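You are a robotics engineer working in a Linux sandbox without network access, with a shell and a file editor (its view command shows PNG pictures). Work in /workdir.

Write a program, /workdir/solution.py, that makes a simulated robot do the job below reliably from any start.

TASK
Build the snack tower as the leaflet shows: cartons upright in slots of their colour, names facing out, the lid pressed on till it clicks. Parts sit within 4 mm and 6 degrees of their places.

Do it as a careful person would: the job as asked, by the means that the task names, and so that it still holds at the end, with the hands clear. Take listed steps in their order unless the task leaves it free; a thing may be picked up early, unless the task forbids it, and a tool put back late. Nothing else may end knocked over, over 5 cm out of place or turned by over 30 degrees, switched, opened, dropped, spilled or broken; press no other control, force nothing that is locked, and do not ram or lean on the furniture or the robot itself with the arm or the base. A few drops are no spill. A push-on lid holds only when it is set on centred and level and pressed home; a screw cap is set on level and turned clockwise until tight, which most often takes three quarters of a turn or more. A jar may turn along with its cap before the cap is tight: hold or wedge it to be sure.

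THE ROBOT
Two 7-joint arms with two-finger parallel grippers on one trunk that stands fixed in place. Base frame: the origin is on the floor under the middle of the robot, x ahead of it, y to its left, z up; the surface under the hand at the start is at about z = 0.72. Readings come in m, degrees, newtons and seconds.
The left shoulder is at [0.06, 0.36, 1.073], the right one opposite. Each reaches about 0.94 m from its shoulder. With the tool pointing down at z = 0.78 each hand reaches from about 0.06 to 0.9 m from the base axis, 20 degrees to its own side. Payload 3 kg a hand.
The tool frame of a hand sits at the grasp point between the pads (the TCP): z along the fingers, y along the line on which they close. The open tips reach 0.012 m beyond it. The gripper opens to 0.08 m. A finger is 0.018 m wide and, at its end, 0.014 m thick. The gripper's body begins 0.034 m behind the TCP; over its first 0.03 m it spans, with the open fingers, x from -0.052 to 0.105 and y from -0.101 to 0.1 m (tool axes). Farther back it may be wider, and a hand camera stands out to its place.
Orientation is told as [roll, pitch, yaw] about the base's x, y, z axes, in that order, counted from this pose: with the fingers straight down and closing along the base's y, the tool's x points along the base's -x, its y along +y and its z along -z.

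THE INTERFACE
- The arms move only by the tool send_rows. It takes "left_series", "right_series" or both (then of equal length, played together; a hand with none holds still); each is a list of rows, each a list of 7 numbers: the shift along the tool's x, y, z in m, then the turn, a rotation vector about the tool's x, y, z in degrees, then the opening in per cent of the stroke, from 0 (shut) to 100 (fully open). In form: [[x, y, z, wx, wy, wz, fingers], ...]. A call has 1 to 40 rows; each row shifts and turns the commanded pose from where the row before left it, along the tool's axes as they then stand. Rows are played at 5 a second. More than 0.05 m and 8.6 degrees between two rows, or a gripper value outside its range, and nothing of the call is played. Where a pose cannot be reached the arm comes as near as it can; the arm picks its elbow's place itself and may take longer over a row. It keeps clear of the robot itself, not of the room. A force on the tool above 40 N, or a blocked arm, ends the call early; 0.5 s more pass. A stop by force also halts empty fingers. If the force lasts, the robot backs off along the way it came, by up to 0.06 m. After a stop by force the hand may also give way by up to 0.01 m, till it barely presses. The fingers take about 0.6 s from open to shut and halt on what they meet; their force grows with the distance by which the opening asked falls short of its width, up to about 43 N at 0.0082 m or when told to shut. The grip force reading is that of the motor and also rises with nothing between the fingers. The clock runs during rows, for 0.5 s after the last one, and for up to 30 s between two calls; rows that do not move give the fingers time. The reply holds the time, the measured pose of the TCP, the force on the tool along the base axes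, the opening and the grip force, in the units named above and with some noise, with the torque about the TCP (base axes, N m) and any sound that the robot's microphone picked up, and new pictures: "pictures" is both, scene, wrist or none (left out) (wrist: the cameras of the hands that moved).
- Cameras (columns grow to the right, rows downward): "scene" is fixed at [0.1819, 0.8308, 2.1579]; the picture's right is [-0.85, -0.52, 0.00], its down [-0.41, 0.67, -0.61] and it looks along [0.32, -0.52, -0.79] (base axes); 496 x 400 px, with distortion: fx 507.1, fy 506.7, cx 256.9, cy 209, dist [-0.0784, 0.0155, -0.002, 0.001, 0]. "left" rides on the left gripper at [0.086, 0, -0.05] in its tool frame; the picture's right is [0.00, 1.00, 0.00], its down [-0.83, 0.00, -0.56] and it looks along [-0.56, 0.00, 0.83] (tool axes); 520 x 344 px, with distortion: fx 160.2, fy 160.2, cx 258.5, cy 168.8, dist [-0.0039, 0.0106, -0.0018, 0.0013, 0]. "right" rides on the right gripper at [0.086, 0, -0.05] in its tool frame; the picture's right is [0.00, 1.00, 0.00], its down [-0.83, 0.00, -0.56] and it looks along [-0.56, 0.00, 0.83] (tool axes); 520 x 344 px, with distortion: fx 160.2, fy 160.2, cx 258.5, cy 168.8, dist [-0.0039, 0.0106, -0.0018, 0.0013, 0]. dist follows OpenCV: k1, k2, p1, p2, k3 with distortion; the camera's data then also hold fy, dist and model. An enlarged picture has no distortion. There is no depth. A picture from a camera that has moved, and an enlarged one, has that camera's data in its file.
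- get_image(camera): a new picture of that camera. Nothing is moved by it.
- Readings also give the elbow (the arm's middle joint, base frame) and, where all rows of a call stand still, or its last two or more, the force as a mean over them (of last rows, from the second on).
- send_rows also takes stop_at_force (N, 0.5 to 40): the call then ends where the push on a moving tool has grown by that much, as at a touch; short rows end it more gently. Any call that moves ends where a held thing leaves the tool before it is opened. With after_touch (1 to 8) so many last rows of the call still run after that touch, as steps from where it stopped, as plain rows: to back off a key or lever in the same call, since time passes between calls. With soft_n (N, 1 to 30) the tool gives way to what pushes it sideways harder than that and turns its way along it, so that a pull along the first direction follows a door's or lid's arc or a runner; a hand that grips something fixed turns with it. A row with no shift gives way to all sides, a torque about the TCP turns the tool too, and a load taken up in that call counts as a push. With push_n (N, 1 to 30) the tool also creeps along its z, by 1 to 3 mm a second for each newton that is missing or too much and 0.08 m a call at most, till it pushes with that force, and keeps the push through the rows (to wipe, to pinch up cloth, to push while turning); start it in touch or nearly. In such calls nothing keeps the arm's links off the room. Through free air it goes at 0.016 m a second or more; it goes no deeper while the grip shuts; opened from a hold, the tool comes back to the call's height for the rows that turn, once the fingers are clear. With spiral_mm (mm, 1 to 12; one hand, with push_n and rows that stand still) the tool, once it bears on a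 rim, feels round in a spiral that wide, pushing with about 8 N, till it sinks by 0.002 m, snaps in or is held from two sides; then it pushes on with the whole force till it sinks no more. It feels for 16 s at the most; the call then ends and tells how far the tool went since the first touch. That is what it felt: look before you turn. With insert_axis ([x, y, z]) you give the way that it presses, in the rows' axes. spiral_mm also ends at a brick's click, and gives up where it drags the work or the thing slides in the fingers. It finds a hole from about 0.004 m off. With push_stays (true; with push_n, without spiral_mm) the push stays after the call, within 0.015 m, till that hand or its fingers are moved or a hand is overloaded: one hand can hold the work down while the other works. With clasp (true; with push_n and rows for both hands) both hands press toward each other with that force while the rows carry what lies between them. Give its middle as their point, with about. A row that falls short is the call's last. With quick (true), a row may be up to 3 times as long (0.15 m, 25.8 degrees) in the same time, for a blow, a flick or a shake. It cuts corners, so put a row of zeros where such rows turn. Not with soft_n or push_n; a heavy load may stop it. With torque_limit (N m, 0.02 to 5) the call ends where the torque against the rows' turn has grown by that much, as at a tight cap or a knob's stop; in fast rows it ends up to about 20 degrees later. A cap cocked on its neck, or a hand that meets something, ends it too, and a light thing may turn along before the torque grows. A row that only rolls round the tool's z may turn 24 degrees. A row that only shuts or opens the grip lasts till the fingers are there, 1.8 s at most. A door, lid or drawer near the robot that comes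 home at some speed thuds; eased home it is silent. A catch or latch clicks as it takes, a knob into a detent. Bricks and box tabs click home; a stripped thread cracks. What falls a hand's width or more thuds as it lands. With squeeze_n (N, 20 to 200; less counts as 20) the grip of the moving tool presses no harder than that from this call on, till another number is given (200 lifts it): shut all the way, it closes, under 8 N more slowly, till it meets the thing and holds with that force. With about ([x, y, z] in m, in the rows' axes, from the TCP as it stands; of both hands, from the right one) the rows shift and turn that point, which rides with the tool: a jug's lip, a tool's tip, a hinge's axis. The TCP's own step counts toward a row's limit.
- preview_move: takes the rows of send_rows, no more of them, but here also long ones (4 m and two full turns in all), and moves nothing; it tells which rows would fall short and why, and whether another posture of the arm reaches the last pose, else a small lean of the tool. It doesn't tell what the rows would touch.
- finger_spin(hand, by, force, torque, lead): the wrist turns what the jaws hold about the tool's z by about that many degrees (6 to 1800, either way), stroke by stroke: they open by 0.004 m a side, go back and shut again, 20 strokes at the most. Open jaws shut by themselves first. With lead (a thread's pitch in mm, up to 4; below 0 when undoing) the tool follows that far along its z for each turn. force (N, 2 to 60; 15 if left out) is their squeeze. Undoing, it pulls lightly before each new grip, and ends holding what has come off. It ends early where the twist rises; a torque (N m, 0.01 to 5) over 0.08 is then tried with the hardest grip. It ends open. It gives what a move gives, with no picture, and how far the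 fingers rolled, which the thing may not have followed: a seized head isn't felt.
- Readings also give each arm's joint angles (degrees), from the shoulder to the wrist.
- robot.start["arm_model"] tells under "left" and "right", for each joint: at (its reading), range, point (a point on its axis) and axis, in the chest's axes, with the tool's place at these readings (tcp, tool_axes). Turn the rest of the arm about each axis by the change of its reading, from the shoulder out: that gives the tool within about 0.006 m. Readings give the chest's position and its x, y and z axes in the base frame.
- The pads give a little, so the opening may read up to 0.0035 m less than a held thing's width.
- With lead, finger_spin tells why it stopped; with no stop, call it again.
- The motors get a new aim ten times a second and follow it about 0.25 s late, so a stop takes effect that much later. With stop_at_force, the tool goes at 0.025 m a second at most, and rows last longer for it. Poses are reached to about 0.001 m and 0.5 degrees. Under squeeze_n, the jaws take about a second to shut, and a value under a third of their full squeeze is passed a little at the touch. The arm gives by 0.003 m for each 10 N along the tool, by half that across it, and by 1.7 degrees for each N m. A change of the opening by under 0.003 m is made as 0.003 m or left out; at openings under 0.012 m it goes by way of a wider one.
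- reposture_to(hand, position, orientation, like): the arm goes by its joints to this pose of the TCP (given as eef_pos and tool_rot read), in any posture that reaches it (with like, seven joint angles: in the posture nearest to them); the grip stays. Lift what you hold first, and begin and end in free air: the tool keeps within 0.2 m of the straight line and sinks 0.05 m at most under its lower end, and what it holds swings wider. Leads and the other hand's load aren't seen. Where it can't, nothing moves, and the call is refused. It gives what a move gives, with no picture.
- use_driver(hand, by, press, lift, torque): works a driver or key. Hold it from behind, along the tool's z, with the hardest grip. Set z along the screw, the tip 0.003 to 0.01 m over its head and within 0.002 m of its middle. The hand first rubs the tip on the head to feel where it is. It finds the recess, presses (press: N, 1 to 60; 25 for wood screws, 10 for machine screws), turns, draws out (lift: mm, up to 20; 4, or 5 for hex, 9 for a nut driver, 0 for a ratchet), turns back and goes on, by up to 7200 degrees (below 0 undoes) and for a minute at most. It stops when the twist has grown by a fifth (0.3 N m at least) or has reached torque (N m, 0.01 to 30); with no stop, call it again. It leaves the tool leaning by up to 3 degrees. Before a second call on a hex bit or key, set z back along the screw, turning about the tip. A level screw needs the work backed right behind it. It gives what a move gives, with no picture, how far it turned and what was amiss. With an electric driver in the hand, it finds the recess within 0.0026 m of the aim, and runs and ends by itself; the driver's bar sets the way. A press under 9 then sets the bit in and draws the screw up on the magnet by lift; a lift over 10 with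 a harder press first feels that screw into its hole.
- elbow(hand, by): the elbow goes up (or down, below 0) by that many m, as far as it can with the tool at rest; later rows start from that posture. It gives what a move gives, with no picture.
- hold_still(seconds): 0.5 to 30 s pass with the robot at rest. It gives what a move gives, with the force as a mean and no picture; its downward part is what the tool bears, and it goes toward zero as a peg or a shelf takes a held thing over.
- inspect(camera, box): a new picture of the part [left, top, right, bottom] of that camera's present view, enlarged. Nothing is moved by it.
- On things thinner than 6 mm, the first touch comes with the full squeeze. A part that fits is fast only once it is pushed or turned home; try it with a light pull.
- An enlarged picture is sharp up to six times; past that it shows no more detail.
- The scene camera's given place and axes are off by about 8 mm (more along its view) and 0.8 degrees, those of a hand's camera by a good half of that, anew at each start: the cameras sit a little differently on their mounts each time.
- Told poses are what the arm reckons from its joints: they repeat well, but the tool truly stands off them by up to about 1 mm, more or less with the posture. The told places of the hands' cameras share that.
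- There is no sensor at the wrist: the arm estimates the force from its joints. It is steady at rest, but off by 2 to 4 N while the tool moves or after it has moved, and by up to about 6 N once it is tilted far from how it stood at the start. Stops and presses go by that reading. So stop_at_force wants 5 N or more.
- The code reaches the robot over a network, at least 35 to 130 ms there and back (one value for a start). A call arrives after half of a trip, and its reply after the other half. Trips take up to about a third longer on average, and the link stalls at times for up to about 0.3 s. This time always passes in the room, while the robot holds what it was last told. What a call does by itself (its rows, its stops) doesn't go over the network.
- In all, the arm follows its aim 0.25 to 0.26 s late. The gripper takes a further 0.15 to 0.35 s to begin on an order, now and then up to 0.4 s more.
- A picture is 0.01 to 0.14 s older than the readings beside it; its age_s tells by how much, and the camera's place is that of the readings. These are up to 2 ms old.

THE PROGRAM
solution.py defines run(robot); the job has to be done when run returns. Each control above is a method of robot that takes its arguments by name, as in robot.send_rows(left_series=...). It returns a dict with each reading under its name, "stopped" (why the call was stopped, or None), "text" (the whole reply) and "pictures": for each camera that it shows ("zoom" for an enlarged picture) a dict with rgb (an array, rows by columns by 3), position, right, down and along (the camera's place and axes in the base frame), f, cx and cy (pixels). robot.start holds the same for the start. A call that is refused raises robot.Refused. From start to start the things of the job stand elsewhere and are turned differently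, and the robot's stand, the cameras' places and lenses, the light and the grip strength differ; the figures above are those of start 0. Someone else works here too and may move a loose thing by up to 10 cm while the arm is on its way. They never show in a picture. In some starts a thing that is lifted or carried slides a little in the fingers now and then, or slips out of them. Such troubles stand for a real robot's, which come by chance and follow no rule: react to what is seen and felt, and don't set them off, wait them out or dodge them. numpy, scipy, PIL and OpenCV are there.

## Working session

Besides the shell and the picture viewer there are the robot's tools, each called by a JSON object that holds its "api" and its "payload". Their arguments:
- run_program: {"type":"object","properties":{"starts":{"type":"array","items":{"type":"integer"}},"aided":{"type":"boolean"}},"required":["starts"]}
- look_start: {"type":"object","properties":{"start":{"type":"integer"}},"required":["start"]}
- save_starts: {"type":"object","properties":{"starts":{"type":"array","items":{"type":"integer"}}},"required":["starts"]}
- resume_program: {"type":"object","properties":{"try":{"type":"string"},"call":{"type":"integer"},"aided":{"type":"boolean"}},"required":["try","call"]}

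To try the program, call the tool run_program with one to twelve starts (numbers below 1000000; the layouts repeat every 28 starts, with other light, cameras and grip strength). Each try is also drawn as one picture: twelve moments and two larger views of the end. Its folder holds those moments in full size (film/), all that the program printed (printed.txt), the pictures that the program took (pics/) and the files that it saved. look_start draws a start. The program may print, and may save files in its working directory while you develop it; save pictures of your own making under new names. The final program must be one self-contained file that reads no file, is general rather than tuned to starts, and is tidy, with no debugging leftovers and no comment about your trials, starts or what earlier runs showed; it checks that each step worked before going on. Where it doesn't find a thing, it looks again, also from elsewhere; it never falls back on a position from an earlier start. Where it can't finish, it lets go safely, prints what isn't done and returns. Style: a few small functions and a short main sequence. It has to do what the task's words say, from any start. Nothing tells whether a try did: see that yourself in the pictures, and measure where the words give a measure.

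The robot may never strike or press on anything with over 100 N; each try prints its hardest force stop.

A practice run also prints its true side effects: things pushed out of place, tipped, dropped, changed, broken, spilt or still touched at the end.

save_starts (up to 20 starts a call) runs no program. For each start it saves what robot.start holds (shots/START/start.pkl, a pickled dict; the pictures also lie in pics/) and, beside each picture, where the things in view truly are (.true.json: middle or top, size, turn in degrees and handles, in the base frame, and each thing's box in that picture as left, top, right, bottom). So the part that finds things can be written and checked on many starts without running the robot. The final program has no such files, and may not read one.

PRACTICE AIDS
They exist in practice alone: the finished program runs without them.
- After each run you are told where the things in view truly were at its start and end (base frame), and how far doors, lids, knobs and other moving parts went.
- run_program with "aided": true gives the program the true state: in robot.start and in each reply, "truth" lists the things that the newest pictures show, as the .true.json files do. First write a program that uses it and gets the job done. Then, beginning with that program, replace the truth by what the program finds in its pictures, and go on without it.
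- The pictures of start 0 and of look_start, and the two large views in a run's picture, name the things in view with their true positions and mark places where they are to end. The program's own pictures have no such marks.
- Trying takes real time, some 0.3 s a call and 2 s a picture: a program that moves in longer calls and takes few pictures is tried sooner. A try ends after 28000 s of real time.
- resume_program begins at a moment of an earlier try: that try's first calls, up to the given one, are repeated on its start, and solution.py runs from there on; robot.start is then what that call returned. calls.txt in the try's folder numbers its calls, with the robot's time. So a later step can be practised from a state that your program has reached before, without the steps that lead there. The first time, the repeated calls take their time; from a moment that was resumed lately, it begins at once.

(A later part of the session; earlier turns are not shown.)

```bash
cd /workdir && cat mk.sh && wc -l src/*.py dev/trace.py && cat src/10_geometry.py src/20_vision.py
```

```text
#!/bin/bash
cd /workdir; cat src/[1-6]*.py > solution.py; [ "$1" = final ] || cat dev/trace.py >> solution.py; python3 -m py_compile solution.py && wc -l solution.py
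  151 src/10_geometry.py
  182 src/20_vision.py
  132 src/25_find.py
   92 src/30_reach.py
  122 src/40_arm.py
  192 src/50_plan.py
  303 src/60_job.py
   59 dev/trace.py
 1233 total
"""Builds the snack tower of the leaflet.

The hand cameras find the parts by colour and measure them by their edges. Each part is
gripped so that both its place on the table and its seat are in reach and clear of the rest,
measured again in the fingers, set in by feel and looked at once more.
"""
from collections import namedtuple
from functools import cache
from itertools import permutations, product

import cv2
import numpy as np
from scipy.ndimage import gaussian_filter1d
from scipy.spatial.transform import Rotation

# ---------------------------------------------------------------- geometry (metres, degrees)

TABLE = 0.72
UP = np.array([0.0, 0.0, 1.0])
DOWN = np.diag([-1.0, 1.0, -1.0, 1.0])


def frame(x=0.0, y=0.0, z=0.0, yaw=0.0, pitch=0.0, roll=0.0):
    pose = np.eye(4)
    pose[:3, :3] = Rotation.from_euler("xyz", [roll, pitch, yaw], degrees=True).as_matrix()
    pose[:3, 3] = x, y, z
    return pose


def nudge(change):
    """The pose of a shift followed by a rotation vector in radians."""
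    pose = np.eye(4)
    pose[:3, :3] = Rotation.from_rotvec(change[3:]).as_matrix()
    pose[:3, 3] = change[:3]
    return pose


def inv(pose):
    return np.linalg.inv(pose)


def apply(pose, points):
    """Points (n, 3) carried by one pose or by each of a stack of poses."""
    return points @ np.swapaxes(pose[..., :3, :3], -1, -2) + pose[..., None, :3, 3]


def unit(vectors):
    return vectors / np.maximum(np.linalg.norm(vectors, axis=-1, keepdims=True), 1e-12)


def dot(a, b):
    return (a * b).sum(-1, keepdims=True)


def raised(pose, height):
    return frame(z=height) @ pose


def yaw_of(pose):
    return np.degrees(np.arctan2(pose[1, 0] - pose[0, 1], pose[0, 0] + pose[1, 1]))


def upright(pose, height):
    return frame(*pose[:2, 3], height, yaw_of(pose))


def wrap(angle, period=360):
    return (angle + period / 2) % period - period / 2


def apart(a, b):
    """Distance and angle between two poses."""
    step = inv(a) @ b
    return np.linalg.norm(step[:3, 3]), np.degrees(Rotation.from_matrix(step[:3, :3]).magnitude())


def distance(points, solids):
    """Signed distance of points from the nearest solid; a solid without depth is a cylinder."""
    nearest = np.ones(points.shape[:-1])
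    for pose, (width, depth, bottom, top) in solids:
        x, y, z = np.moveaxis((points - pose[:3, 3]) @ pose[:3, :3], -1, 0)
        out = [np.maximum(bottom - z, z - top)]
        out += [abs(x) - width / 2, abs(y) - depth / 2] if depth else [np.hypot(x, y) - width / 2]
        outside = np.sqrt(sum(np.maximum(d, 0) ** 2 for d in out))
        nearest = np.minimum(nearest, outside + np.minimum(np.maximum.reduce(out), 0))
    return nearest


# ---------------------------------------------------------------- the kit
# A part's frame stands in the middle of its foot; its name, or the tier's bow, faces along -y.

CARTONS = ("yellow", "green", "purple")
SHAPES = {  # solids as width, depth (None: round), bottom, top
    "large tier": [(0.184, None, 0, 0.022)],
    "yellow": [(0.052, 0.020, 0, 0.088)],
    "green": [(0.052, 0.020, 0, 0.088)],
    "column": [(0.036, 0.036, 0, 0.090), (0.022, 0.022, 0.090, 0.103)],
    "small tier": [(0.124, None, 0, 0.022), (0.026, None, 0.022, 0.078), (0.015, None, 0.078, 0.085)],
    "purple": [(0.038, 0.016, 0, 0.070)],
    "lid": [(0.108, None, 0, 0.012), (0.024, None, 0.012, 0.036)],
    "topper": [(0.0044, None, 0, 0.050)],
    "stand": [(0.036, 0.036, 0, 0.025)],
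    "rack": [(0.28, 0.085, 0, 0.034)],
    "leaflet": [],
}
OFF_CENTRE = {
    "large tier": [(frame(y=-0.1), (0.058, 0.022, 0, 0.022))],
    "rack": [(frame(0.06 * i - 0.004, 0.0225 if i % 2 else -0.0225), shape) for i in range(-2, 3)
             for shape in ((0.008, 0.008, 0, 0.1), (0.007, 0.068, 0.098, 0.254))],
    "topper": [(frame(z=0.078, roll=90), (0.062, None, -0.001, 0.001))],
    "leaflet": [(frame(roll=-36), (0.43, 0.012, 0, 0.335))],
}
LARGE_SLOTS = [frame(yaw=yaw) @ frame(y=-0.065, z=0.006) for yaw in range(0, 360, 60)]
SMALL_SLOTS = [frame(yaw=yaw) @ frame(y=-0.039, z=0.006) for yaw in range(0, 360, 90)]
STEPS = {  # in the leaflet's order: what holds the part, its seats there, how deep it goes in
    "yellow": ("large tier", LARGE_SLOTS[0::2], 0.016),
    "green": ("large tier", LARGE_SLOTS[1::2], 0.016),
    "column": ("large tier", [frame(z=0.006)], 0.016),
    "small tier": ("column", [frame(z=0.090)], 0.013),
    "purple": ("small tier", SMALL_SLOTS, 0.016),
    "lid": ("small tier", [frame(z=0.078)], 0.007),
    "topper": ("lid", [frame(z=0.010)], 0.026),
}
SYMMETRY = {"column": 4, "small tier": 4, "lid": 8, "topper": 2}
GRIPS = {  # height of the grip, width between the pads for each turn of the hand, greatest tilt
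    "large tier": (0.023, dict.fromkeys(range(0, 360, 90), 0.0), 20),  # shut fingers in its socket
    "yellow": (0.076, {0: 0.020, 90: 0.052, 180: 0.020, 270: 0.052}, 40),
    "green": (0.076, {0: 0.020, 90: 0.052, 180: 0.020, 270: 0.052}, 40),
    "column": (0.079, dict.fromkeys(range(0, 360, 90), 0.036), 40),
    "small tier": (0.062, dict.fromkeys(range(0, 360, 15), 0.026), 30),
    "purple": (0.059, {0: 0.016, 90: 0.038, 180: 0.016, 270: 0.038}, 40),
    "lid": (0.029, dict.fromkeys(range(0, 360, 15), 0.024), 30),
    "topper": (0.090, {0: 0.002, 180: 0.002}, 40),
}


class Part:
    def __init__(self, kind, pose):
        self.kind, self.pose = kind, pose
        self.seat = None  # the number of its seat once it is in the tower
        self.read = kind not in CARTONS  # whether it is known which side bears the name

    def solids(self):
        return [(self.pose, shape) for shape in SHAPES[self.kind]] + [
            (self.pose @ pose, shape) for pose, shape in OFF_CENTRE.get(self.kind, [])]


def solids_of(parts, *but):
    return [solid for part in parts if part not in but for solid in part.solids()]


# ---------------------------------------------------------------- seeing

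ON_TABLE = np.array([0.01, 0.01, 0, 0, 0, 0.2])  # how far a fit may shift (m) and turn (rad) a pose
LEANING = np.array([0.005, 0.005, 0, 0.015, 0.015, 0.2])
MOUNT = np.array([0.005, 0.005, 0.01, 0.008, 0.008, 0.008])
PRINTED_FRAMES = {  # slots in a tier, the distances of their frames' edges from its middle, half their width
    "large tier": (6, (0.0486, 0.0516, 0.0786, 0.0854), 0.0315),
    "small tier": (4, (0.0246, 0.0276, 0.0505, 0.0576), 0.0245),
}


def hidden(eye, points, solids, skin=0.0004):
    """Whether a solid lies between the eye and each of the points."""
    covered = np.zeros(points.shape[:-1], bool)
    for pose, (width, depth, bottom, top) in solids:
        start, way = (eye - pose[:3, 3]) @ pose[:3, :3], (points - eye) @ pose[:3, :3] + 1e-12
        half = np.array([width, depth or width]) / 2 - skin
        low, high = (np.r_[-half, bottom + skin] - start) / way, (np.r_[half, top - skin] - start) / way
        enter, leave = np.minimum(low, high).max(-1), np.maximum(low, high).min(-1)
        if not depth:
            a, b = (way[..., :2] ** 2).sum(-1), way[..., :2] @ start[:2]
            root = np.sqrt(np.maximum(b ** 2 - a * (start[:2] @ start[:2] - half[0] ** 2), 0))
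            enter, leave = np.maximum(enter, (-b - root) / a), np.minimum(leave, (-b + root) / a)
        covered |= (enter < leave) & (enter < 1) & (leave > 0)
    return covered


class View:
    """An undistorted picture of a hand's camera."""

    def __init__(self, arm, picture, tool, gap):
        self.arm, self.rgb = arm, picture["rgb"].astype(np.float32)
        self.focal, self.middle = picture["f"], np.array([picture["cx"], picture["cy"]])
        self.told = frame(*picture["position"])
        self.told[:3, :3] = Rotation.from_matrix(
            np.column_stack([picture[axis] for axis in ("right", "down", "along")])).as_matrix()
        self.masks = {}
        self.hand = [(tool, (0.066, 0.21, -0.1, -0.031))] + [
            (tool @ frame(y=side * (gap / 2 + out)), shape) for side in (-1, 1) for out, shape in FINGER_BLOCKS]

    def camera(self):
        return self.told @ self.arm.mount

    def project(self, points):
        local = apply(inv(self.camera()), points)
        return local[..., :2] / np.maximum(local[..., 2:], 1e-4) * self.focal + self.middle

    def shows(self, points, solids=()):
        pixels = self.project(points)
        inside = ((pixels > 2) & (pixels < np.array(self.rgb.shape[1::-1]) - 3)).all(-1)
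        return inside & ~hidden(self.camera()[:3, 3], points, [*self.hand, *solids])

    def sample(self, pixels, image=None):
        image = self.rgb if image is None else image
        flat = pixels.reshape(len(pixels), -1, 2).astype(np.float32)
        values = cv2.remap(image, flat, None, cv2.INTER_LINEAR, borderMode=cv2.BORDER_REPLICATE)
        return values.reshape(pixels.shape[:-1] + image.shape[2:])

    def mask(self, colour):
        """Where the picture has this colour, judged against the grey of the table."""
        if colour not in self.masks:
            balanced = cv2.GaussianBlur(self.rgb / np.float32(self.arm.grey), (0, 0), 0.6)
            self.masks[colour] = np.float32(cv2.inRange(cv2.cvtColor(balanced, cv2.COLOR_RGB2HSV), *COLOURS[colour]) > 0)
        return self.masks[colour]


COLOURS = {  # least and greatest hue, saturation and brightness
    "yellow": ((36, 0.35, 0.5), (75, 1, 9)), "green": ((115, 0.14, 0.2), (165, 1, 9)),
    "purple": ((245, 0.17, 0.25), (295, 1, 9)), "pink": ((320, 0.26, 0.6), (355, 1, 9)),
    "white": ((0, 0, 1.35), (360, 0.2, 9)), "wood": ((10, 0.25, 0.4), (38, 1, 9)),
}
FINGER_BLOCKS = [(0.008, (0.021, 0.017, -0.012, 0.013)), (0.016, (0.026, 0.028, -0.024, -0.006)),
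                 (0.026, (0.026, 0.034, -0.034, -0.018))]


def line(start, end, spacing=0.004):
    """Samples of an edge: pairs of points close behind each other."""
    start, way = np.array(start, float), np.subtract(end, start)
    count = max(int(np.linalg.norm(way) / spacing), 2)
    return start + ((np.arange(count) + 0.5)[:, None, None] / count + [[0], [0.001]]) * way


def ring(radius, height):
    angles = np.linspace(0, 2 * np.pi, int(radius * 900) + 16, endpoint=False)[:, None] + [0, 0.001]
    return np.stack([radius * np.cos(angles), radius * np.sin(angles), np.full_like(angles, height)], -1)


def white_edges(kind):
    """Borders of the white tops, each running with the white on its left."""
    if kind not in ("large tier", "small tier", "lid"):
        return []
    width, _, _, top = SHAPES[kind][0]
    count, radii, half = PRINTED_FRAMES.get(kind, (0, (0, 0), 0))
    lines = [line((-x, -r, top), (x, -r, top), 0.006) for r, x in zip(radii, 0.85 * half * np.array([1, -1, 1, -1]))]
    lines += [line((half, 0.001 - radii[-1], top), (half, -radii[-2], top))[:, ::-1],
              line((-half, 0.001 - radii[-1], top), (-half, -radii[-2], top))]
    return [ring(width / 2, top)] + [apply(frame(yaw=360 * i / count), edge) for i in range(count) for edge in lines]


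def outline(kind, eye):
    """Samples of a part's edges in its frame, for an eye at that place, and which border on white."""
    edges = white_edges(kind)
    white = sum(map(len, edges))
    if kind == "topper":
        tip = nudge(np.r_[0, 0, 0.0022, np.cross(UP, unit(eye * [1, 1, 0])) * np.arccos(unit(eye)[2])])
        edges = [apply(frame(z=0.078, roll=90), ring(0.0287, 0)), apply(tip, ring(0.0022, 0))]
    for width, depth, bottom, top in SHAPES[kind]:
        if depth:
            corners = np.array([(1, 1), (1, -1), (-1, -1), (-1, 1)]) * [width / 2, depth / 2]
            for a, b in zip(corners, np.roll(corners, 1, 0)):
                edges += [line((*a, top), (*b, top), 0.003), line((*a, bottom), (*b, bottom), 0.008)]
        else:
            spread = np.arccos(min(width / 2 / np.hypot(*eye[:2]), 1))
            angles = np.arctan2(eye[1], eye[0]) + np.array([-spread, spread])
            corners = width / 2 * np.column_stack([np.cos(angles), np.sin(angles)])
            edges += [ring(width / 2, top)] * (0.01 < width < 0.1)
        edges += [line((*corner, bottom), (*corner, top), 0.006) for corner in corners]
    samples = np.concatenate(edges)
    return samples, np.arange(len(samples)) < white


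def nearest_edges(view, samples, white, scope):
    """For each sample: its normal in the picture, and how far along it the likeliest edge lies."""
    pixels = view.project(samples)
    along = unit(pixels[:, 1] - pixels[:, 0])
    normal = along[:, ::-1] * [1, -1]
    steps = np.arange(-1, 1.001, 1 / (int(5 * scope.max()) + 6)) * (2.5 * scope.max() + 3)
    pitch = steps[1] - steps[0]
    colours = np.log(25 + view.sample(pixels[:, None, None, 0] + steps[:, None, None] * normal[:, None, None]
                                      + np.array([[-1.2], [0], [1.2]]) * along[:, None, None]).mean(2))
    slope, whiter = [gaussian_filter1d(c, 0.7 / pitch, axis=1, order=1) / pitch for c in (colours, colours.min(2))]
    slope = np.where(white[:, None], 1.5 * whiter, np.linalg.norm(slope, axis=2))
    before, here, after = slope[:, :-2], slope[:, 1:-1], slope[:, 2:]
    shift = steps[1:-1] + pitch / 2 * (before - after) / np.minimum(before - 2 * here + after, -1e-9)
    score = (here >= before) * (here >= after) * np.sqrt(np.maximum(here - 0.025, 0))
    score = score * np.exp(-0.5 * (steps[1:-1] / scope[:, None]) ** 2)
    best = np.arange(len(samples)), score.argmax(1)
    return normal, np.where(score[best] > 0.003, shift[best], 99)


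def fit(views, part, others, slack=ON_TABLE, scope=0.003, pivot=None, arms=()):
    """Moves the part about the pivot, and these arms' cameras, till its outline lies on the pictures' edges.

    Returns the share of the outline that was found; NaN where too little of it is in view.
    """
    pivot = part.pose if pivot is None else pivot
    offset, mounts = inv(pivot) @ part.pose, [arm.mount for arm in arms]
    slack = np.concatenate([slack] + [MOUNT] * len(arms))
    change, share = np.zeros(len(slack)), 0
    for scope in np.r_[np.geomspace(scope, 0.0005, 7), 0.0004]:
        rows, misses, scales = [], [], []
        for view in views:
            to_camera = inv(view.camera()) @ part.pose
            samples, white = outline(part.kind, inv(to_camera)[:3, 3])
            seen = view.shows(apply(part.pose, samples[:, 0]), others + part.solids())
            if seen.any():
                samples = samples[seen]
                local = apply(to_camera, samples[:, 0])
                pixels = np.maximum(scope * view.focal / local[:, 2], 0.8)
                normal, miss = nearest_edges(view, apply(part.pose, samples), white[seen], pixels)
                pull = np.c_[normal, -dot(normal, local[:, :2]) / local[:, 2:]] * view.focal / local[:, 2:]
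                own = pull @ (to_camera @ inv(offset))[:3, :3]
                rows.append(np.hstack([own, np.cross(apply(offset, samples[:, 0]), own)] + [
                    np.c_[-pull, np.cross(pull, local)] * (arm is view.arm) for arm in arms]))
                misses.append(miss)
                scales.append(pixels)
        if sum(map(len, rows)) < 15:
            return np.nan
        rows, miss, scale = np.vstack(rows) * slack, np.concatenate(misses), np.concatenate(scales)
        step = np.zeros(len(slack))
        for _ in range(5):
            weighted = rows.T * (miss < 99) / (1.2 * scale ** 2 + 4 * (miss - rows @ step) ** 2)
            step = np.linalg.solve(weighted @ rows + np.eye(len(slack)), weighted @ miss - change)
        change += step
        share = np.mean(abs(miss - rows @ step) < scale)
        moves = [nudge(move) for move in (change * slack).reshape(-1, 6)]
        part.pose = pivot @ moves[0] @ offset
        for arm, mount, move in zip(arms, mounts, moves[1:]):
            arm.mount = mount @ move
    return share
```

```bash
cd /workdir && cat src/25_find.py src/30_reach.py src/40_arm.py
```

```text
# ---------------------------------------------------------------- finding

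CELL = 0.003
AREA = np.stack(np.meshgrid(np.arange(0.3, 1.14, CELL), np.arange(-0.72, 0.52, CELL), [TABLE], indexing="ij"), -1)[:, :, 0]


def patch(width, depth, y=0.0, yaws=(0,)):
    return [(frame(yaw=yaw) @ frame(y=y), (width, depth, -1, 1)) for yaw in yaws]


MARKS = {  # how many there are, the turns to try, and patches of colour with their heights
    "large tier": (1, range(0, 120, 5), [("white", 0.022, patch(0.184, None)),
                                         ("yellow", 0.022, patch(0.06, 0.008, -0.082, (0, 120, 240))),
                                         ("green", 0.022, patch(0.06, 0.008, -0.082, (60, 180, 300)))]),
    "leaflet": (1, range(-120, -59, 2), [("white", 0.003, patch(0.41, 0.03, 0.012))]),
    "rack": (1, range(-20, 21, 2), [("wood", 0.034, patch(0.28, 0.085))]),
    "small tier": (1, range(0, 90, 5), [("white", 0.022, patch(0.124, None)),
                                        ("purple", 0.022, patch(0.047, 0.008, -0.054, (0, 90, 180, 270)))]),
    "lid": (1, [0], [("white", 0.012, patch(0.108, None)), ("yellow", 0.03, patch(0.024, None))]),
    "yellow": (3, range(0, 180, 6), [("yellow", 0.088, patch(0.052, 0.020))]),
    "column": (1, range(0, 90, 6), [("yellow", 0.085, patch(0.036, 0.036)), ("yellow", 0.102, patch(0.022, 0.022))]),
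    "green": (3, range(0, 180, 6), [("green", 0.088, patch(0.052, 0.020))]),
    "purple": (4, range(0, 180, 6), [("purple", 0.070, patch(0.038, 0.016))]),
    "topper": (1, range(0, 180, 6), [("pink", 0.084, patch(0.056, 0.007))]),
}
LEAST_SCORE = {"large tier": 0.05, "small tier": 0.12, "lid": 0.2, "column": 0.25}


def table_grey(views):
    middle = AREA[80:180:3, 140:300:3]
    return np.median(np.vstack([view.sample(view.project(middle))[view.shows(middle)] for view in views]), 0)


def votes(views, colour, height, solids):
    """For each cell of the table at this height: how well the views agree that it has the colour."""
    points = AREA + height * UP
    yes, count = 0, 0.6
    for view in views:
        seen = cv2.resize(np.float32(view.shows(points[1::3, 1::3], solids)), points.shape[1::-1])
        yes, count = yes + seen * view.sample(view.project(points), view.mask(colour)), count + seen
    return (yes / count) ** 2


def stencil(patches, yaw, open_back):
    """Weights that add up the inside of the patches and take off their surroundings."""
    reach = int(max(np.hypot(*pose[:2, 3]) + np.hypot(w, d or 0) / 2 for pose, (w, d, _, _) in patches) / CELL) + 5
    steps = np.arange(-reach, reach + 1) * CELL
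    cells = apply(frame(yaw=-yaw), np.stack(np.meshgrid(steps, steps, [0], indexing="ij"), -1)[:, :, 0])
    gap = distance(cells, patches)
    inside = np.clip(0.5 - gap / CELL, 0, 1)
    around = (gap > 0.002) & (gap < 0.011) & (cells[..., 1] < (0.02 if open_back else 1))
    return np.float32(inside / inside.sum() - around / around.sum())


def candidates(views, kind, count, known):
    """The likeliest places of standing things of a kind, away from the known solids, with their scores."""
    _, yaws, marks = MARKS[kind]
    scores = np.zeros((len(yaws), *AREA.shape[:2]))
    for colour, height, patches in marks:
        agreed = votes(views, colour, height, known)
        scores += [cv2.filter2D(agreed, -1, stencil(patches, yaw, kind == "leaflet") / len(marks)) for yaw in yaws]
    best = scores.max(0) * (distance(AREA + 0.015 * UP, known) > 0.007)
    for _ in range(count):
        cell = np.unravel_index(best.argmax(), best.shape)
        part = Part(kind, frame(*AREA[cell], yaws[scores[:, cell[0], cell[1]].argmax()]))
        yield part, best[cell]
        best = best * (distance(AREA + 0.015 * UP, part.solids()) > 0.012)


def coloured(views, points, colour, solids):
    """How much of what the views show of these points has the colour."""
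    values = [view.sample(view.project(points), view.mask(colour))[view.shows(points, solids)] for view in views]
    return np.concatenate(values).sum() / (sum(map(len, values)) + 1)


def find(views, kind, count, known):
    """Up to so many standing things of a kind that both colours and edges bear out."""
    found = []
    for part, score in candidates(views, kind, count + 2, known):
        part.pose = raised(part.pose, 0.006 * (kind == "topper"))
        if len(found) < count and score > LEAST_SCORE.get(kind, 0.3) and (
                kind == "leaflet" or fit(views, part, known + solids_of(found), scope=0.004) > 0.48):
            found.append(part)
    return found


def complete(views, parts):
    """Adds the things that the list lacks as far as the views show them; names the kinds still missing."""
    missing = []
    for kind, (count, _, _) in MARKS.items():
        if lacking := count - sum(part.kind == kind for part in parts):
            found = find(views, kind, lacking, solids_of(parts))
            parts += found
            missing += [kind] * (lacking - len(found))
    return missing


def face_bow(views, tier, others):
    """Turns the large tier's frame to the one of its yellow slots that has the bow."""
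    bow = np.array([(x, -0.099, z) for x in (-0.02, -0.012, 0, 0.012, 0.02) for z in (0.008, 0.012, 0.016)])
    tier.pose = max((tier.pose @ frame(yaw=yaw) for yaw in (0, 120, 240)),
                    key=lambda pose: coloured(views, apply(pose, bow), "purple", others + tier.solids()[:1]))


NAME_SIDE = {  # a colour channel, a spot that is lighter on the name's side than a second one, an offset
    "yellow": (0, (0.15, 0.32, 0.70, 0.80), (0.50, 0.62, 0.38, 0.68), 0.0),
    "green": (0, (0.60, 0.85, 0.62, 0.82), (0.12, 0.20, 0.37, 0.46), 0.1),
    "purple": (1, (0.17, 0.37, 0.70, 0.80), (0.15, 0.40, 0.39, 0.48), 0.14),
}


def read_name(views, part, solids):
    """Turns a carton's frame to the side with its name, if the views tell; returns whether that is known."""
    width, depth, _, height = SHAPES[part.kind][0]
    channel, *spots, offset = NAME_SIDE[part.kind]
    spots = np.array([[((u - 0.5) * width, -depth / 2, (1 - v) * height) for u in np.linspace(*spot[:2], 3)
                       for v in np.linspace(*spot[2:], 3)] for spot in spots])
    evidence = 0
    for view in views:
        for sign, pose in ((1, part.pose), (-1, part.pose @ frame(yaw=180))):
            points = apply(pose, spots)
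            if view.shows(points, solids).all():
                light, dark = np.log(view.sample(view.project(points))[..., channel].mean(1) + 18)
                corner, across, down = view.project(apply(pose, [[0, -depth / 2, height], [width, -depth / 2, height],
                                                                 [0, -depth / 2, 0]]))
                area = abs(np.linalg.det([across - corner, down - corner]))
                evidence += sign * np.clip(light - dark + offset, -0.4, 0.4) * np.clip(area / 400 - 0.25, 0, 2)
    if abs(evidence) > (0.6 if part.read else 0.3):
        part.pose, part.read = part.pose @ frame(yaw=180 * (evidence < 0)), True
    return part.read


# ---------------------------------------------------------------- reach and clearance

SIDES = {"left": 1, "right": -1}
UPPER_ARM, FOREARM, WRIST_OFFSET, HAND_LENGTH = 0.3266, 0.3928, 0.088, 0.207
LONGEST = 0.713  # from shoulder to wrist with the elbow still a little bent
FOREARM_RADII = 0.055, 0.055, 0.08, 0.07, 0.07
HAND = np.array([  # balls that fill the hand: x, y, z, radius
    *product((-0.006, 0.006), np.linspace(-0.088, 0.088, 14), [-0.0475], [0.0135]),
    *product([0], np.linspace(-0.083, 0.083, 10), (-0.07, -0.096), [0.021]),
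    *product([0], (-0.03, 0, 0.03), [-0.092], [0.031]),
    *product([-0.039], (-0.004, 0.004), (-0.056, -0.07), [0.014]),
    *product((0.088, 0.098), [0], (-0.06, -0.069), [0.0135]),
    *[(x, 0, 0.44 * x - 0.105, 0.009) for x in (0.04, 0.052, 0.064, 0.076)],
    *[(0.03 * np.cos(a), 0.03 * np.sin(a), -0.124, 0.016) for a in np.arange(8) * np.pi / 4],
    *product([0], [0], (-0.15, -0.18, -0.21, -0.25), [0.047]),
    *product([0], (0.05, 0.07), [-0.133], [0.023]), *product([0], (-0.06, -0.08), [-0.12], [0.011])])
FINGERS = np.array([(x, side * y, z, r) for x in (-0.003, 0.003) for side in (-1, 1) for y, z, r in (
    (0.007, 0.005, 0.007), (0.009, -0.004, 0.0085), (0.014, -0.015, 0.0095), (0.018, -0.026, 0.0095))])


def hand_balls(opening):
    spread = np.r_[np.zeros(len(HAND)), np.sign(FINGERS[:, 1]) / 2][:, None] * [0, 1, 0, 0]
    return np.vstack([HAND, FINGERS]) + np.multiply.outer(opening, spread)


def posture(side, poses):
    """For tool poses, with the elbow up: wrist, elbow, spare reach, spare joint travel, last joint."""
    side = np.asarray(side)[..., None]
    shoulder = [0.06, 0, 1.073] + side * [0, 0.36, 0]
    axis = poses[..., :3, 2]
    knuckle = poses[..., :3, 3] - HAND_LENGTH * axis
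    forearm = unit(knuckle - shoulder)
    for _ in range(6):
        offset = unit(forearm - dot(forearm, axis) * axis)
        wrist = knuckle - WRIST_OFFSET * offset
        span = np.linalg.norm(wrist - shoulder, axis=-1, keepdims=True)
        out = (wrist - shoulder) / span
        over = unit(UP - dot(UP, out) * out)
        along = (span ** 2 + UPPER_ARM ** 2 - FOREARM ** 2) / (2 * span)
        rise = np.sqrt(np.maximum(UPPER_ARM ** 2 - along ** 2, 0.002))
        slope = np.arctan2(rise, span - along) + np.radians(12.1)
        forearm = np.cos(slope) * out - np.sin(slope) * over
    roll = np.degrees(np.arccos(np.clip(dot(unit(np.cross(axis, forearm)), np.cross(over, -out)), -1, 1)))
    bend = np.degrees(np.arccos(np.clip(dot(forearm, axis), -1, 1)))
    spin = np.degrees(np.arctan2(-side * dot(offset, poses[..., :3, 1]), -dot(offset, poses[..., :3, 0])))
    spin = wrap(spin + 45)
    travel = np.minimum.reduce([100 - roll, bend, 164 - abs(spin)])
    return wrist, shoulder + along * out + rise * over, LONGEST - span[..., 0], travel[..., 0], spin[..., 0]


def clearance(side, poses, balls, solids, enough=0.03):
    """Least gap between the solids and the forearm or the balls that ride with the tool."""
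    wrist, elbow = posture(side, poses)[:2]
    across = 0.045 * unit(np.cross(poses[:, :3, 2], elbow - wrist))
    forearm = [wrist + across, wrist - across] + [wrist + t * (elbow - wrist) for t in (0.2, 0.4, 0.6)]
    centres = np.concatenate([apply(poses, balls[..., :3]), np.stack(forearm, 1)], 1)
    radii = np.broadcast_to(np.r_[balls.reshape(-1, *balls.shape[-2:])[0, :, 3], FOREARM_RADII], centres.shape[:2])
    x, y, z = np.ascontiguousarray(np.moveaxis(centres, -1, 0), np.float32)
    reach = np.float32(radii + enough)
    lowest, gaps = z - reach, np.full(radii.shape, enough)
    for pose, (width, depth, bottom, top) in solids:
        spread = np.hypot(width, depth or 0) / 2
        slant = np.hypot(*pose[:2, 2])
        near = lowest < pose[2, 3] + top + slant * spread
        near &= (x - pose[0, 3]) ** 2 + (y - pose[1, 3]) ** 2 < (reach + spread + slant * top) ** 2
        if near.any():
            gap = distance(centres[near], [(pose, (width, depth, bottom, top))]) - radii[near]
            gaps[near] = np.minimum(gaps[near], gap)
    return gaps.min(1)


def strain(side, poses):
    """Cost of poses near the end of the arm's reach or of a joint; infinite beyond."""
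    reach, travel = posture(side, poses)[2:4]
    cost = np.maximum(1 - reach / 0.01, 0) + np.maximum(2 - travel / 20, 0)
    return np.where((reach < 0) | (travel < 15), np.inf, cost)


def efforts(grips, places, play, solids):
    """For each place of a part and each grip, the cost of coming straight down to it, or infinity."""
    poses = np.array(places)[:, None] @ grips.hold
    sides, widths = [np.broadcast_to(values, poses.shape[:2]) for values in (grips.side, grips.width)]
    cost = np.maximum(strain(sides, poses), strain(sides, raised(poses, 0.09))) + grips.cost / 2
    gap = np.where(np.isfinite(cost), 0.014, 0)
    for height in (0, 0.025, 0.06):
        free = gap > 0.0015
        if free.any():
            balls = hand_balls(widths[free] + play)
            gap[free] = np.minimum(gap[free], clearance(sides[free], raised(poses[free], height), balls, solids, 0.014))
    return cost + np.where(gap > 0.0015, 4 * (1 - gap / 0.014) ** 2, np.inf)


# ---------------------------------------------------------------- moving


def glide(side, start, end, step=0.03, turn=7.5):
    """Poses from start to end; the hand turns the way round that its last joint allows."""
    yaws = [yaw_of(pose @ DOWN) for pose in (start, end)]
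    leans = [Rotation.from_matrix((pose @ DOWN @ frame(yaw=-yaw))[:3, :3]).as_rotvec()
             for pose, yaw in zip((start, end), yaws)]
    spin = side * (posture(side, end)[4] - posture(side, start)[4])
    spin += wrap(yaws[1] - yaws[0] - spin)
    shift, lean = end[:3, 3] - start[:3, 3], leans[1] - leans[0]
    angle = np.hypot(spin, np.degrees(np.linalg.norm(lean)))
    count = int(max(np.linalg.norm(shift) / step, angle / turn)) + 1
    return [nudge(np.r_[start[:3, 3] + t * shift, leans[0] + t * lean]) @ frame(yaw=yaws[0] + t * spin) @ DOWN
            for t in np.arange(1, count + 1) / count]


def within_reach(side, poses, spare=0.0):
    """The poses, drawn toward the shoulder where they lie too far out."""
    poses = np.array(poses)
    for _ in range(3):
        inward = unit([0.06, 0.36 * side] - poses[:, :2, 3])
        poses[:, :2, 3] += inward * np.maximum(spare - posture(side, poses)[2], 0)[:, None]
    return poses


def route(side, start, end, balls, solids):
    """Up, across and down, at the least height that keeps the hand and its load clear."""
    lowest, best = max(start[2, 3], end[2, 3]), (-np.inf, None)
    for height in np.arange(lowest, max(lowest, 1.16) + 0.001, 0.02):
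        tops = [raised(pose, height - pose[2, 3]) for pose in (start, end)]
        way = within_reach(side, [tops[0], *glide(side, *tops, 0.008, 3)])
        gaps, steps = clearance(side, way, balls, solids), 0.002 * np.arange(len(way))
        ends = np.maximum(gaps[[0, -1]], 0.004) - 0.003
        spare = (gaps - np.minimum(np.minimum(ends[0] + steps, ends[1] + steps[::-1]), 0.02)).min()
        if spare > best[0] + 0.002 or spare >= 0:
            best = spare, tops
        if spare >= 0:
            break
    corners = [start, *best[1], end]
    legs = [glide(side, a, b) for a, b in zip(corners, corners[1:]) if not np.allclose(a, b, atol=1e-4)]
    return [*within_reach(side, [start] + [pose for leg in legs for pose in leg + leg[-1:]])[1:-1], end]


class Arm:
    def __init__(self, robot, name):
        self.robot, self.name, self.side = robot, name, SIDES[name]
        self.reply, self.heard = robot.start, ""
        self.aim, self.opening = self.pose(), self.gap()
        self.first_pose = self.aim
        self.mount = np.eye(4)  # how the camera truly sits against its told place
        self.grey = None  # how it shows the table
        self.load, self.hold = None, None  # the part in the fingers, and the tool's pose in that part's frame
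        self.home = frame(0.32, 0.45 * self.side, 1.1) @ DOWN

    def pose(self):
        roll, pitch, yaw = self.reply[self.name + "_tool_rot"]
        return frame(*self.reply[self.name + "_eef_pos"], yaw, pitch, roll) @ DOWN

    def gap(self):
        return self.reply[self.name + "_finger_gap"]

    def force(self):
        return self.reply[self.name + "_ft_force"][2]

    def holds(self):
        least = min(GRIPS[self.load.kind][1].values())
        return self.gap() > (least - 0.007 if least > 0.01 else 0.0006)

    def play(self, poses, **options):
        """Sends the tool through the poses; tells whether it got through without a stop."""
        rows = []
        for a, b in zip([self.aim, *poses], poses):
            step = inv(a) @ b
            turn = Rotation.from_matrix(step[:3, :3]).as_rotvec(degrees=True)
            rows.append(np.r_[step[:3, 3], turn, np.clip(self.opening / 0.0008, 0, 100)].tolist())
        for first in range(0, len(rows), 40):
            self.reply = self.robot.send_rows(**{self.name + "_series": rows[first:first + 40]}, **options)
            self.heard += self.reply.get("heard") or ""
            if self.reply["stopped"]:
                self.aim = self.pose()
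                return False
        off = inv(poses[-1]) @ self.pose()
        off = np.r_[off[:3, 3], Rotation.from_matrix(off[:3, :3]).as_rotvec()]
        self.aim = poses[-1] @ nudge(off * (1 if np.linalg.norm(off[:3]) > 0.002 else 0.25))
        return True

    def slide(self, end, step=0.02, **options):
        """A straight move."""
        return self.play(glide(self.side, self.aim, end, step, step * 350) + [end], **options)

    def fingers(self, opening, **options):
        self.opening = opening
        self.play([self.aim], **options)

    def travel(self, end, solids):
        return self.play(route(self.side, self.aim, end, self.balls(), solids))

    def balls(self):
        """Balls that fill the hand and what it carries, in the tool's frame."""
        balls = hand_balls(max(self.gap(), self.opening))
        if self.load:
            rim = apply(inv(self.hold), outline(self.load.kind, np.ones(3))[0][::3, 0])
            balls = np.vstack([balls, np.c_[rim, np.full(len(rim), 0.004)]])
        return balls

    def look(self):
        picture = self.robot.inspect(camera=self.name, box=[0, 0, 520, 344])["pictures"]["zoom"]
        if self.load:
            self.load.pose = self.pose() @ inv(self.hold)
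        return View(self, picture, self.pose(), self.gap())

    def view_from(self, pose):
        """The view, as far as its geometry goes, that the camera would have with the tool at this pose."""
        picture = dict(self.robot.start["pictures"][self.name])
        first = self.first_pose
        for key in ("right", "down", "along"):
            picture[key] = (pose @ inv(first))[:3, :3] @ picture[key]
        picture["position"] = apply(pose @ inv(first), np.array([picture["position"]]))[0]
        return View(self, picture, pose, self.gap())
```

```bash
cd /workdir && cat src/50_plan.py
```

```text
# ---------------------------------------------------------------- planning

PICK_PLAY, RELEASE_PLAY = 0.011, 0.006  # how much wider than the part the fingers open
DETOUR = 5.0  # the cost of setting a part down on the way
ORDER = ["large tier", *STEPS]
TIER_RIM = np.vstack([ring(0.092, 0.01)[::2, 0], [(x, -0.111, 0.01) for x in np.linspace(-0.028, 0.028, 5)]])
Move = namedtuple("Move", "cost part grip end seat", defaults=[None] * 4)
NO_MOVE = Move(np.inf)


def grip_table(rows):
    return np.rec.array([(side, *row) for side in SIDES.values() for row in rows],
                        [("side", int), ("hold", float, (4, 4)), ("width", float), ("cost", float)])


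@cache
def grips(kind):
    """Ways to hold a standing part squarely: the arm's side, the tool's pose in the part's frame, ..."""
    height, widths, most = GRIPS[kind]
    return grip_table([(frame(z=height, yaw=turn, pitch=tilt) @ DOWN, width, (tilt / 22) ** 2)
                       for turn, width in widths.items() for tilt in range(-most, most + 1, 10)])


@cache
def skew_grips(kind):
    """Ways to take a box by its corners: good for lifting it out of a tight place, not for putting it in."""
    width, depth, _, _ = SHAPES[kind][0]
    return grip_table([(frame(x=shift, z=GRIPS[kind][0], yaw=turn + skew, pitch=tilt) @ DOWN,
                        abs(frame(yaw=turn + skew)[:2, 1]) @ [width, depth],
                        2 + (tilt / 35) ** 2 + (skew / 20) ** 2 + 60 * abs(shift))
                       for turn, skew, tilt in product(range(0, 360, 90), range(-30, 31, 5), range(-55, 56, 5))
                       for shift in ((0,) if turn % 180 or width == depth else (-0.01, 0, 0.01))])


def best_move(part, ends, solids, seat=None, extra=0, skew=False):
    """The cheapest way to bring the part to one of the end poses."""
    ways = (skew_grips if skew else grips)(part.kind)
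    take = efforts(ways, [part.pose], PICK_PLAY, solids)[0]
    best = np.argsort(take)[:max(np.isfinite(take).sum(), 1)][:16 if skew else 120]
    costs = take[best] + efforts(ways[best], ends, RELEASE_PLAY, solids) + np.reshape(extra, (-1, 1))
    end, way = np.unravel_index(costs.argmin(), costs.shape)
    return Move(costs.min(), part, ways[best[way]], ends[end], seat)


def cheapest(moves):
    return min(moves, key=lambda move: move.cost, default=NO_MOVE)


def alike(kind, pose):
    """The poses in which a part fills a seat equally well."""
    count = SYMMETRY.get(kind, 1)
    return [pose @ frame(yaw=360 * i / count) for i in range(count)]


def tower(base):
    """The parts of the finished tower on a large tier at this pose."""
    parts = [Part("large tier", base)]
    for kind, (holder, seats, _) in STEPS.items():
        under = next(part for part in parts if part.kind == holder)
        parts += [Part(kind, under.pose @ seat) for seat in seats]
    return parts


class Scene:
    """What stands where, and the moves that lead from there to the tower."""

    def __init__(self, parts):
        self.parts = parts
        self.ground = cv2.convexHull(np.float32([part.pose[:2, 3] for part in parts if part.kind in ORDER]))

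    def solids(self, *but):
        return solids_of(self.parts, *but) + [(frame(), (4, 4, 0, TABLE))]

    def one(self, kind):
        return next(part for part in self.parts if part.kind == kind)

    def loose(self, kinds=STEPS):
        return [part for part in self.parts if part.kind in kinds and part.seat is None]

    def built(self):
        return [part for part in self.parts if part.seat is not None or part.kind == "large tier"]

    def open_seats(self, kind):
        holder, seats, _ = STEPS[kind]
        taken = [part.seat for part in self.parts if part.kind == kind]
        return {i: self.one(holder).pose @ seat for i, seat in enumerate(seats) if i not in taken}

    def outlook(self, kind, base, *but):
        """The solids as they will stand when this kind's time comes, and each grip's cost at each of its seats."""
        earlier, plan = ORDER[:ORDER.index(kind)], tower(base)
        solids = (self.solids(*but, *[part for part in self.parts if part.kind in [*earlier, kind]])
                  + solids_of(part for part in plan if part.kind in earlier))
        seats = [part for part in plan if part.kind == kind]
        return solids, np.array([efforts(grips(kind), alike(kind, seat.pose), RELEASE_PLAY,
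                                         solids + solids_of(seats, seat)).min(0) for seat in seats])

    def onward(self, kind, poses, base):
        """For each pose of a loose part, the cost of going from there into each seat when its time comes."""
        solids, give = self.outlook(kind, base)
        return (efforts(grips(kind), poses, PICK_PLAY, solids)[:, None] + give).min(-1)

    def free_places(self, part, keep_clear):
        """A few poses among the parts on the table with room for this one and the fingers."""
        cells = AREA[::5, ::5].reshape(-1, 3)
        cells = cells[[cv2.pointPolygonTest(self.ground, tuple(cell[:2]), True) > -0.01 for cell in cells]]
        room = distance(cells + 0.015 * UP, solids_of(self.parts, part) + keep_clear) - SHAPES[part.kind][0][0] / 2
        worth = np.minimum(room, 0.05) - 0.05 * np.linalg.norm(cells - part.pose[:3, 3], axis=1)
        spots = []
        for i in np.argsort(-worth):
            if room[i] > 0.012 and len(spots) < 8 and all(np.linalg.norm(cells[i] - s) > 0.05 for s in spots):
                spots.append(cells[i])
        return [frame(*spot, yaw) for spot in spots for yaw in range(0, 360, 30 if part.kind in CARTONS else 120)]

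    def aside(self, part, seat=None, base=None, keep_clear=()):
        """The move to a free place from which the part can later go into the seat, or into any."""
        base = self.one("large tier").pose if base is None else base
        ends = self.free_places(part, [(base, (0.24, None, 0, 1)), *keep_clear])
        if not ends or part.kind == "topper":
            return NO_MOVE
        later = np.minimum(self.onward(part.kind, ends, base), 2 * DETOUR)
        later = later.mean(1) / 2 if seat is None else later[:, seat]
        return cheapest(best_move(part, ends, self.solids(part), None, later, skew)
                        for skew in {False, part.kind in (*CARTONS, "column")})

    def unblock(self, part):
        """The move that sets aside one of the neighbours which make the part hard to take."""
        near = [other for other in self.loose() if other is not part and apart(other.pose, part.pose)[0] < 0.16]
        ways = grips(part.kind)
        now = efforts(ways, [part.pose], PICK_PLAY, self.solids(part))
        guilty = [other for other in near
                  if (efforts(ways, [part.pose], PICK_PLAY, self.solids(part, other)) < now - DETOUR).any()]
        return cheapest(self.aside(other, keep_clear=[(part.pose, (0.2, None, 0, 1))]) for other in guilty or near)

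    def next_move(self, kind):
        """The move to make now for this step: into a seat if it can be, else one that prepares it."""
        parts, seats = self.loose([kind]), self.open_seats(kind)
        direct = {(part, i): best_move(part, alike(kind, seat), self.solids(part), i)
                  for part in parts for i, seat in seats.items()}
        pairs = min((list(zip(order, seats)) for order in permutations(parts)),
                    key=lambda pairs: sum(min(direct[pair].cost, DETOUR + 2) for pair in pairs))
        move = cheapest(direct[pair] for pair in pairs)
        if move.cost > DETOUR:
            detour = cheapest(self.aside(part, i) for part, i in pairs)
            if detour.cost > DETOUR:
                other = cheapest(map(self.unblock, parts))
                detour = cheapest([detour, other._replace(cost=other.cost + DETOUR)])
            move = move if move.cost < detour.cost + DETOUR / 2 else detour
        return move

    def rescue(self, kind):
        """The move for a part of a later step that the growing tower would shut in, if there is one."""
        base = self.one("large tier").pose
        for part in self.loose(ORDER[ORDER.index(kind) + 1:]):
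            if apart(part.pose, base)[0] < 0.22:
                now, later = [efforts(grips(part.kind), [part.pose], PICK_PLAY, solids).min()
                              for solids in (self.solids(part), self.outlook(part.kind, base, *self.loose())[0])]
                if later > max(now + 1, DETOUR - 1) and (move := self.aside(part)).cost < 2 * DETOUR:
                    return move
        return None

    def hardship(self, base, bound=np.inf):
        """The cost of the hardest seat of a tower on a large tier at this pose."""
        worst = 0
        for kind in ("green", "purple", "topper", "yellow", "column"):
            solids, give = self.outlook(kind, base, *self.loose())
            if kind == "topper":
                give = (give + efforts(grips(kind), [self.one(kind).pose], PICK_PLAY, solids)) / 2
            worst = max(worst, 2 * give.min(1).max())
            if worst >= bound:
                break
        return worst

    def tier_move(self):
        """The slide of the large tier that brings all seats in reach, if one is needed, and what is in its way."""
        tier = self.one("large tier")
        best, in_way, options = Move(self.hardship(tier.pose)), [], []
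        for x, y, turn in product(np.arange(-6, 1) * 0.015, np.arange(-2, 3) * 0.02, range(-60, 61, 20)):
            cost = 2.5 + np.hypot(x, y) / 0.05 + abs(turn) / 60
            if cost < best.cost:
                path = np.array([frame(t * x, t * y) @ tier.pose @ frame(yaw=t * turn) for t in (0.35, 0.7, 1)])
                hit = [part for part in self.parts if part is not tier and apart(part.pose, path[-1])[0] < 0.36
                       and distance(apply(path, TIER_RIM), part.solids()).min() < 0.006]
                if all(part.kind in ORDER[:-1] for part in hit):
                    options.append((cost + 2 * len(hit), path[-1], hit))
        for cost, end, hit in sorted(options, key=lambda option: option[0]):
            if cost + 0.5 < best.cost and (cost := cost + self.hardship(end, best.cost - cost)) < best.cost:
                move = best_move(tier, [end], self.solids(tier, *hit))
                if cost + move.cost / 2 < best.cost:
                    best, in_way = move._replace(cost=cost + move.cost / 2), hit
        return best, in_way
```

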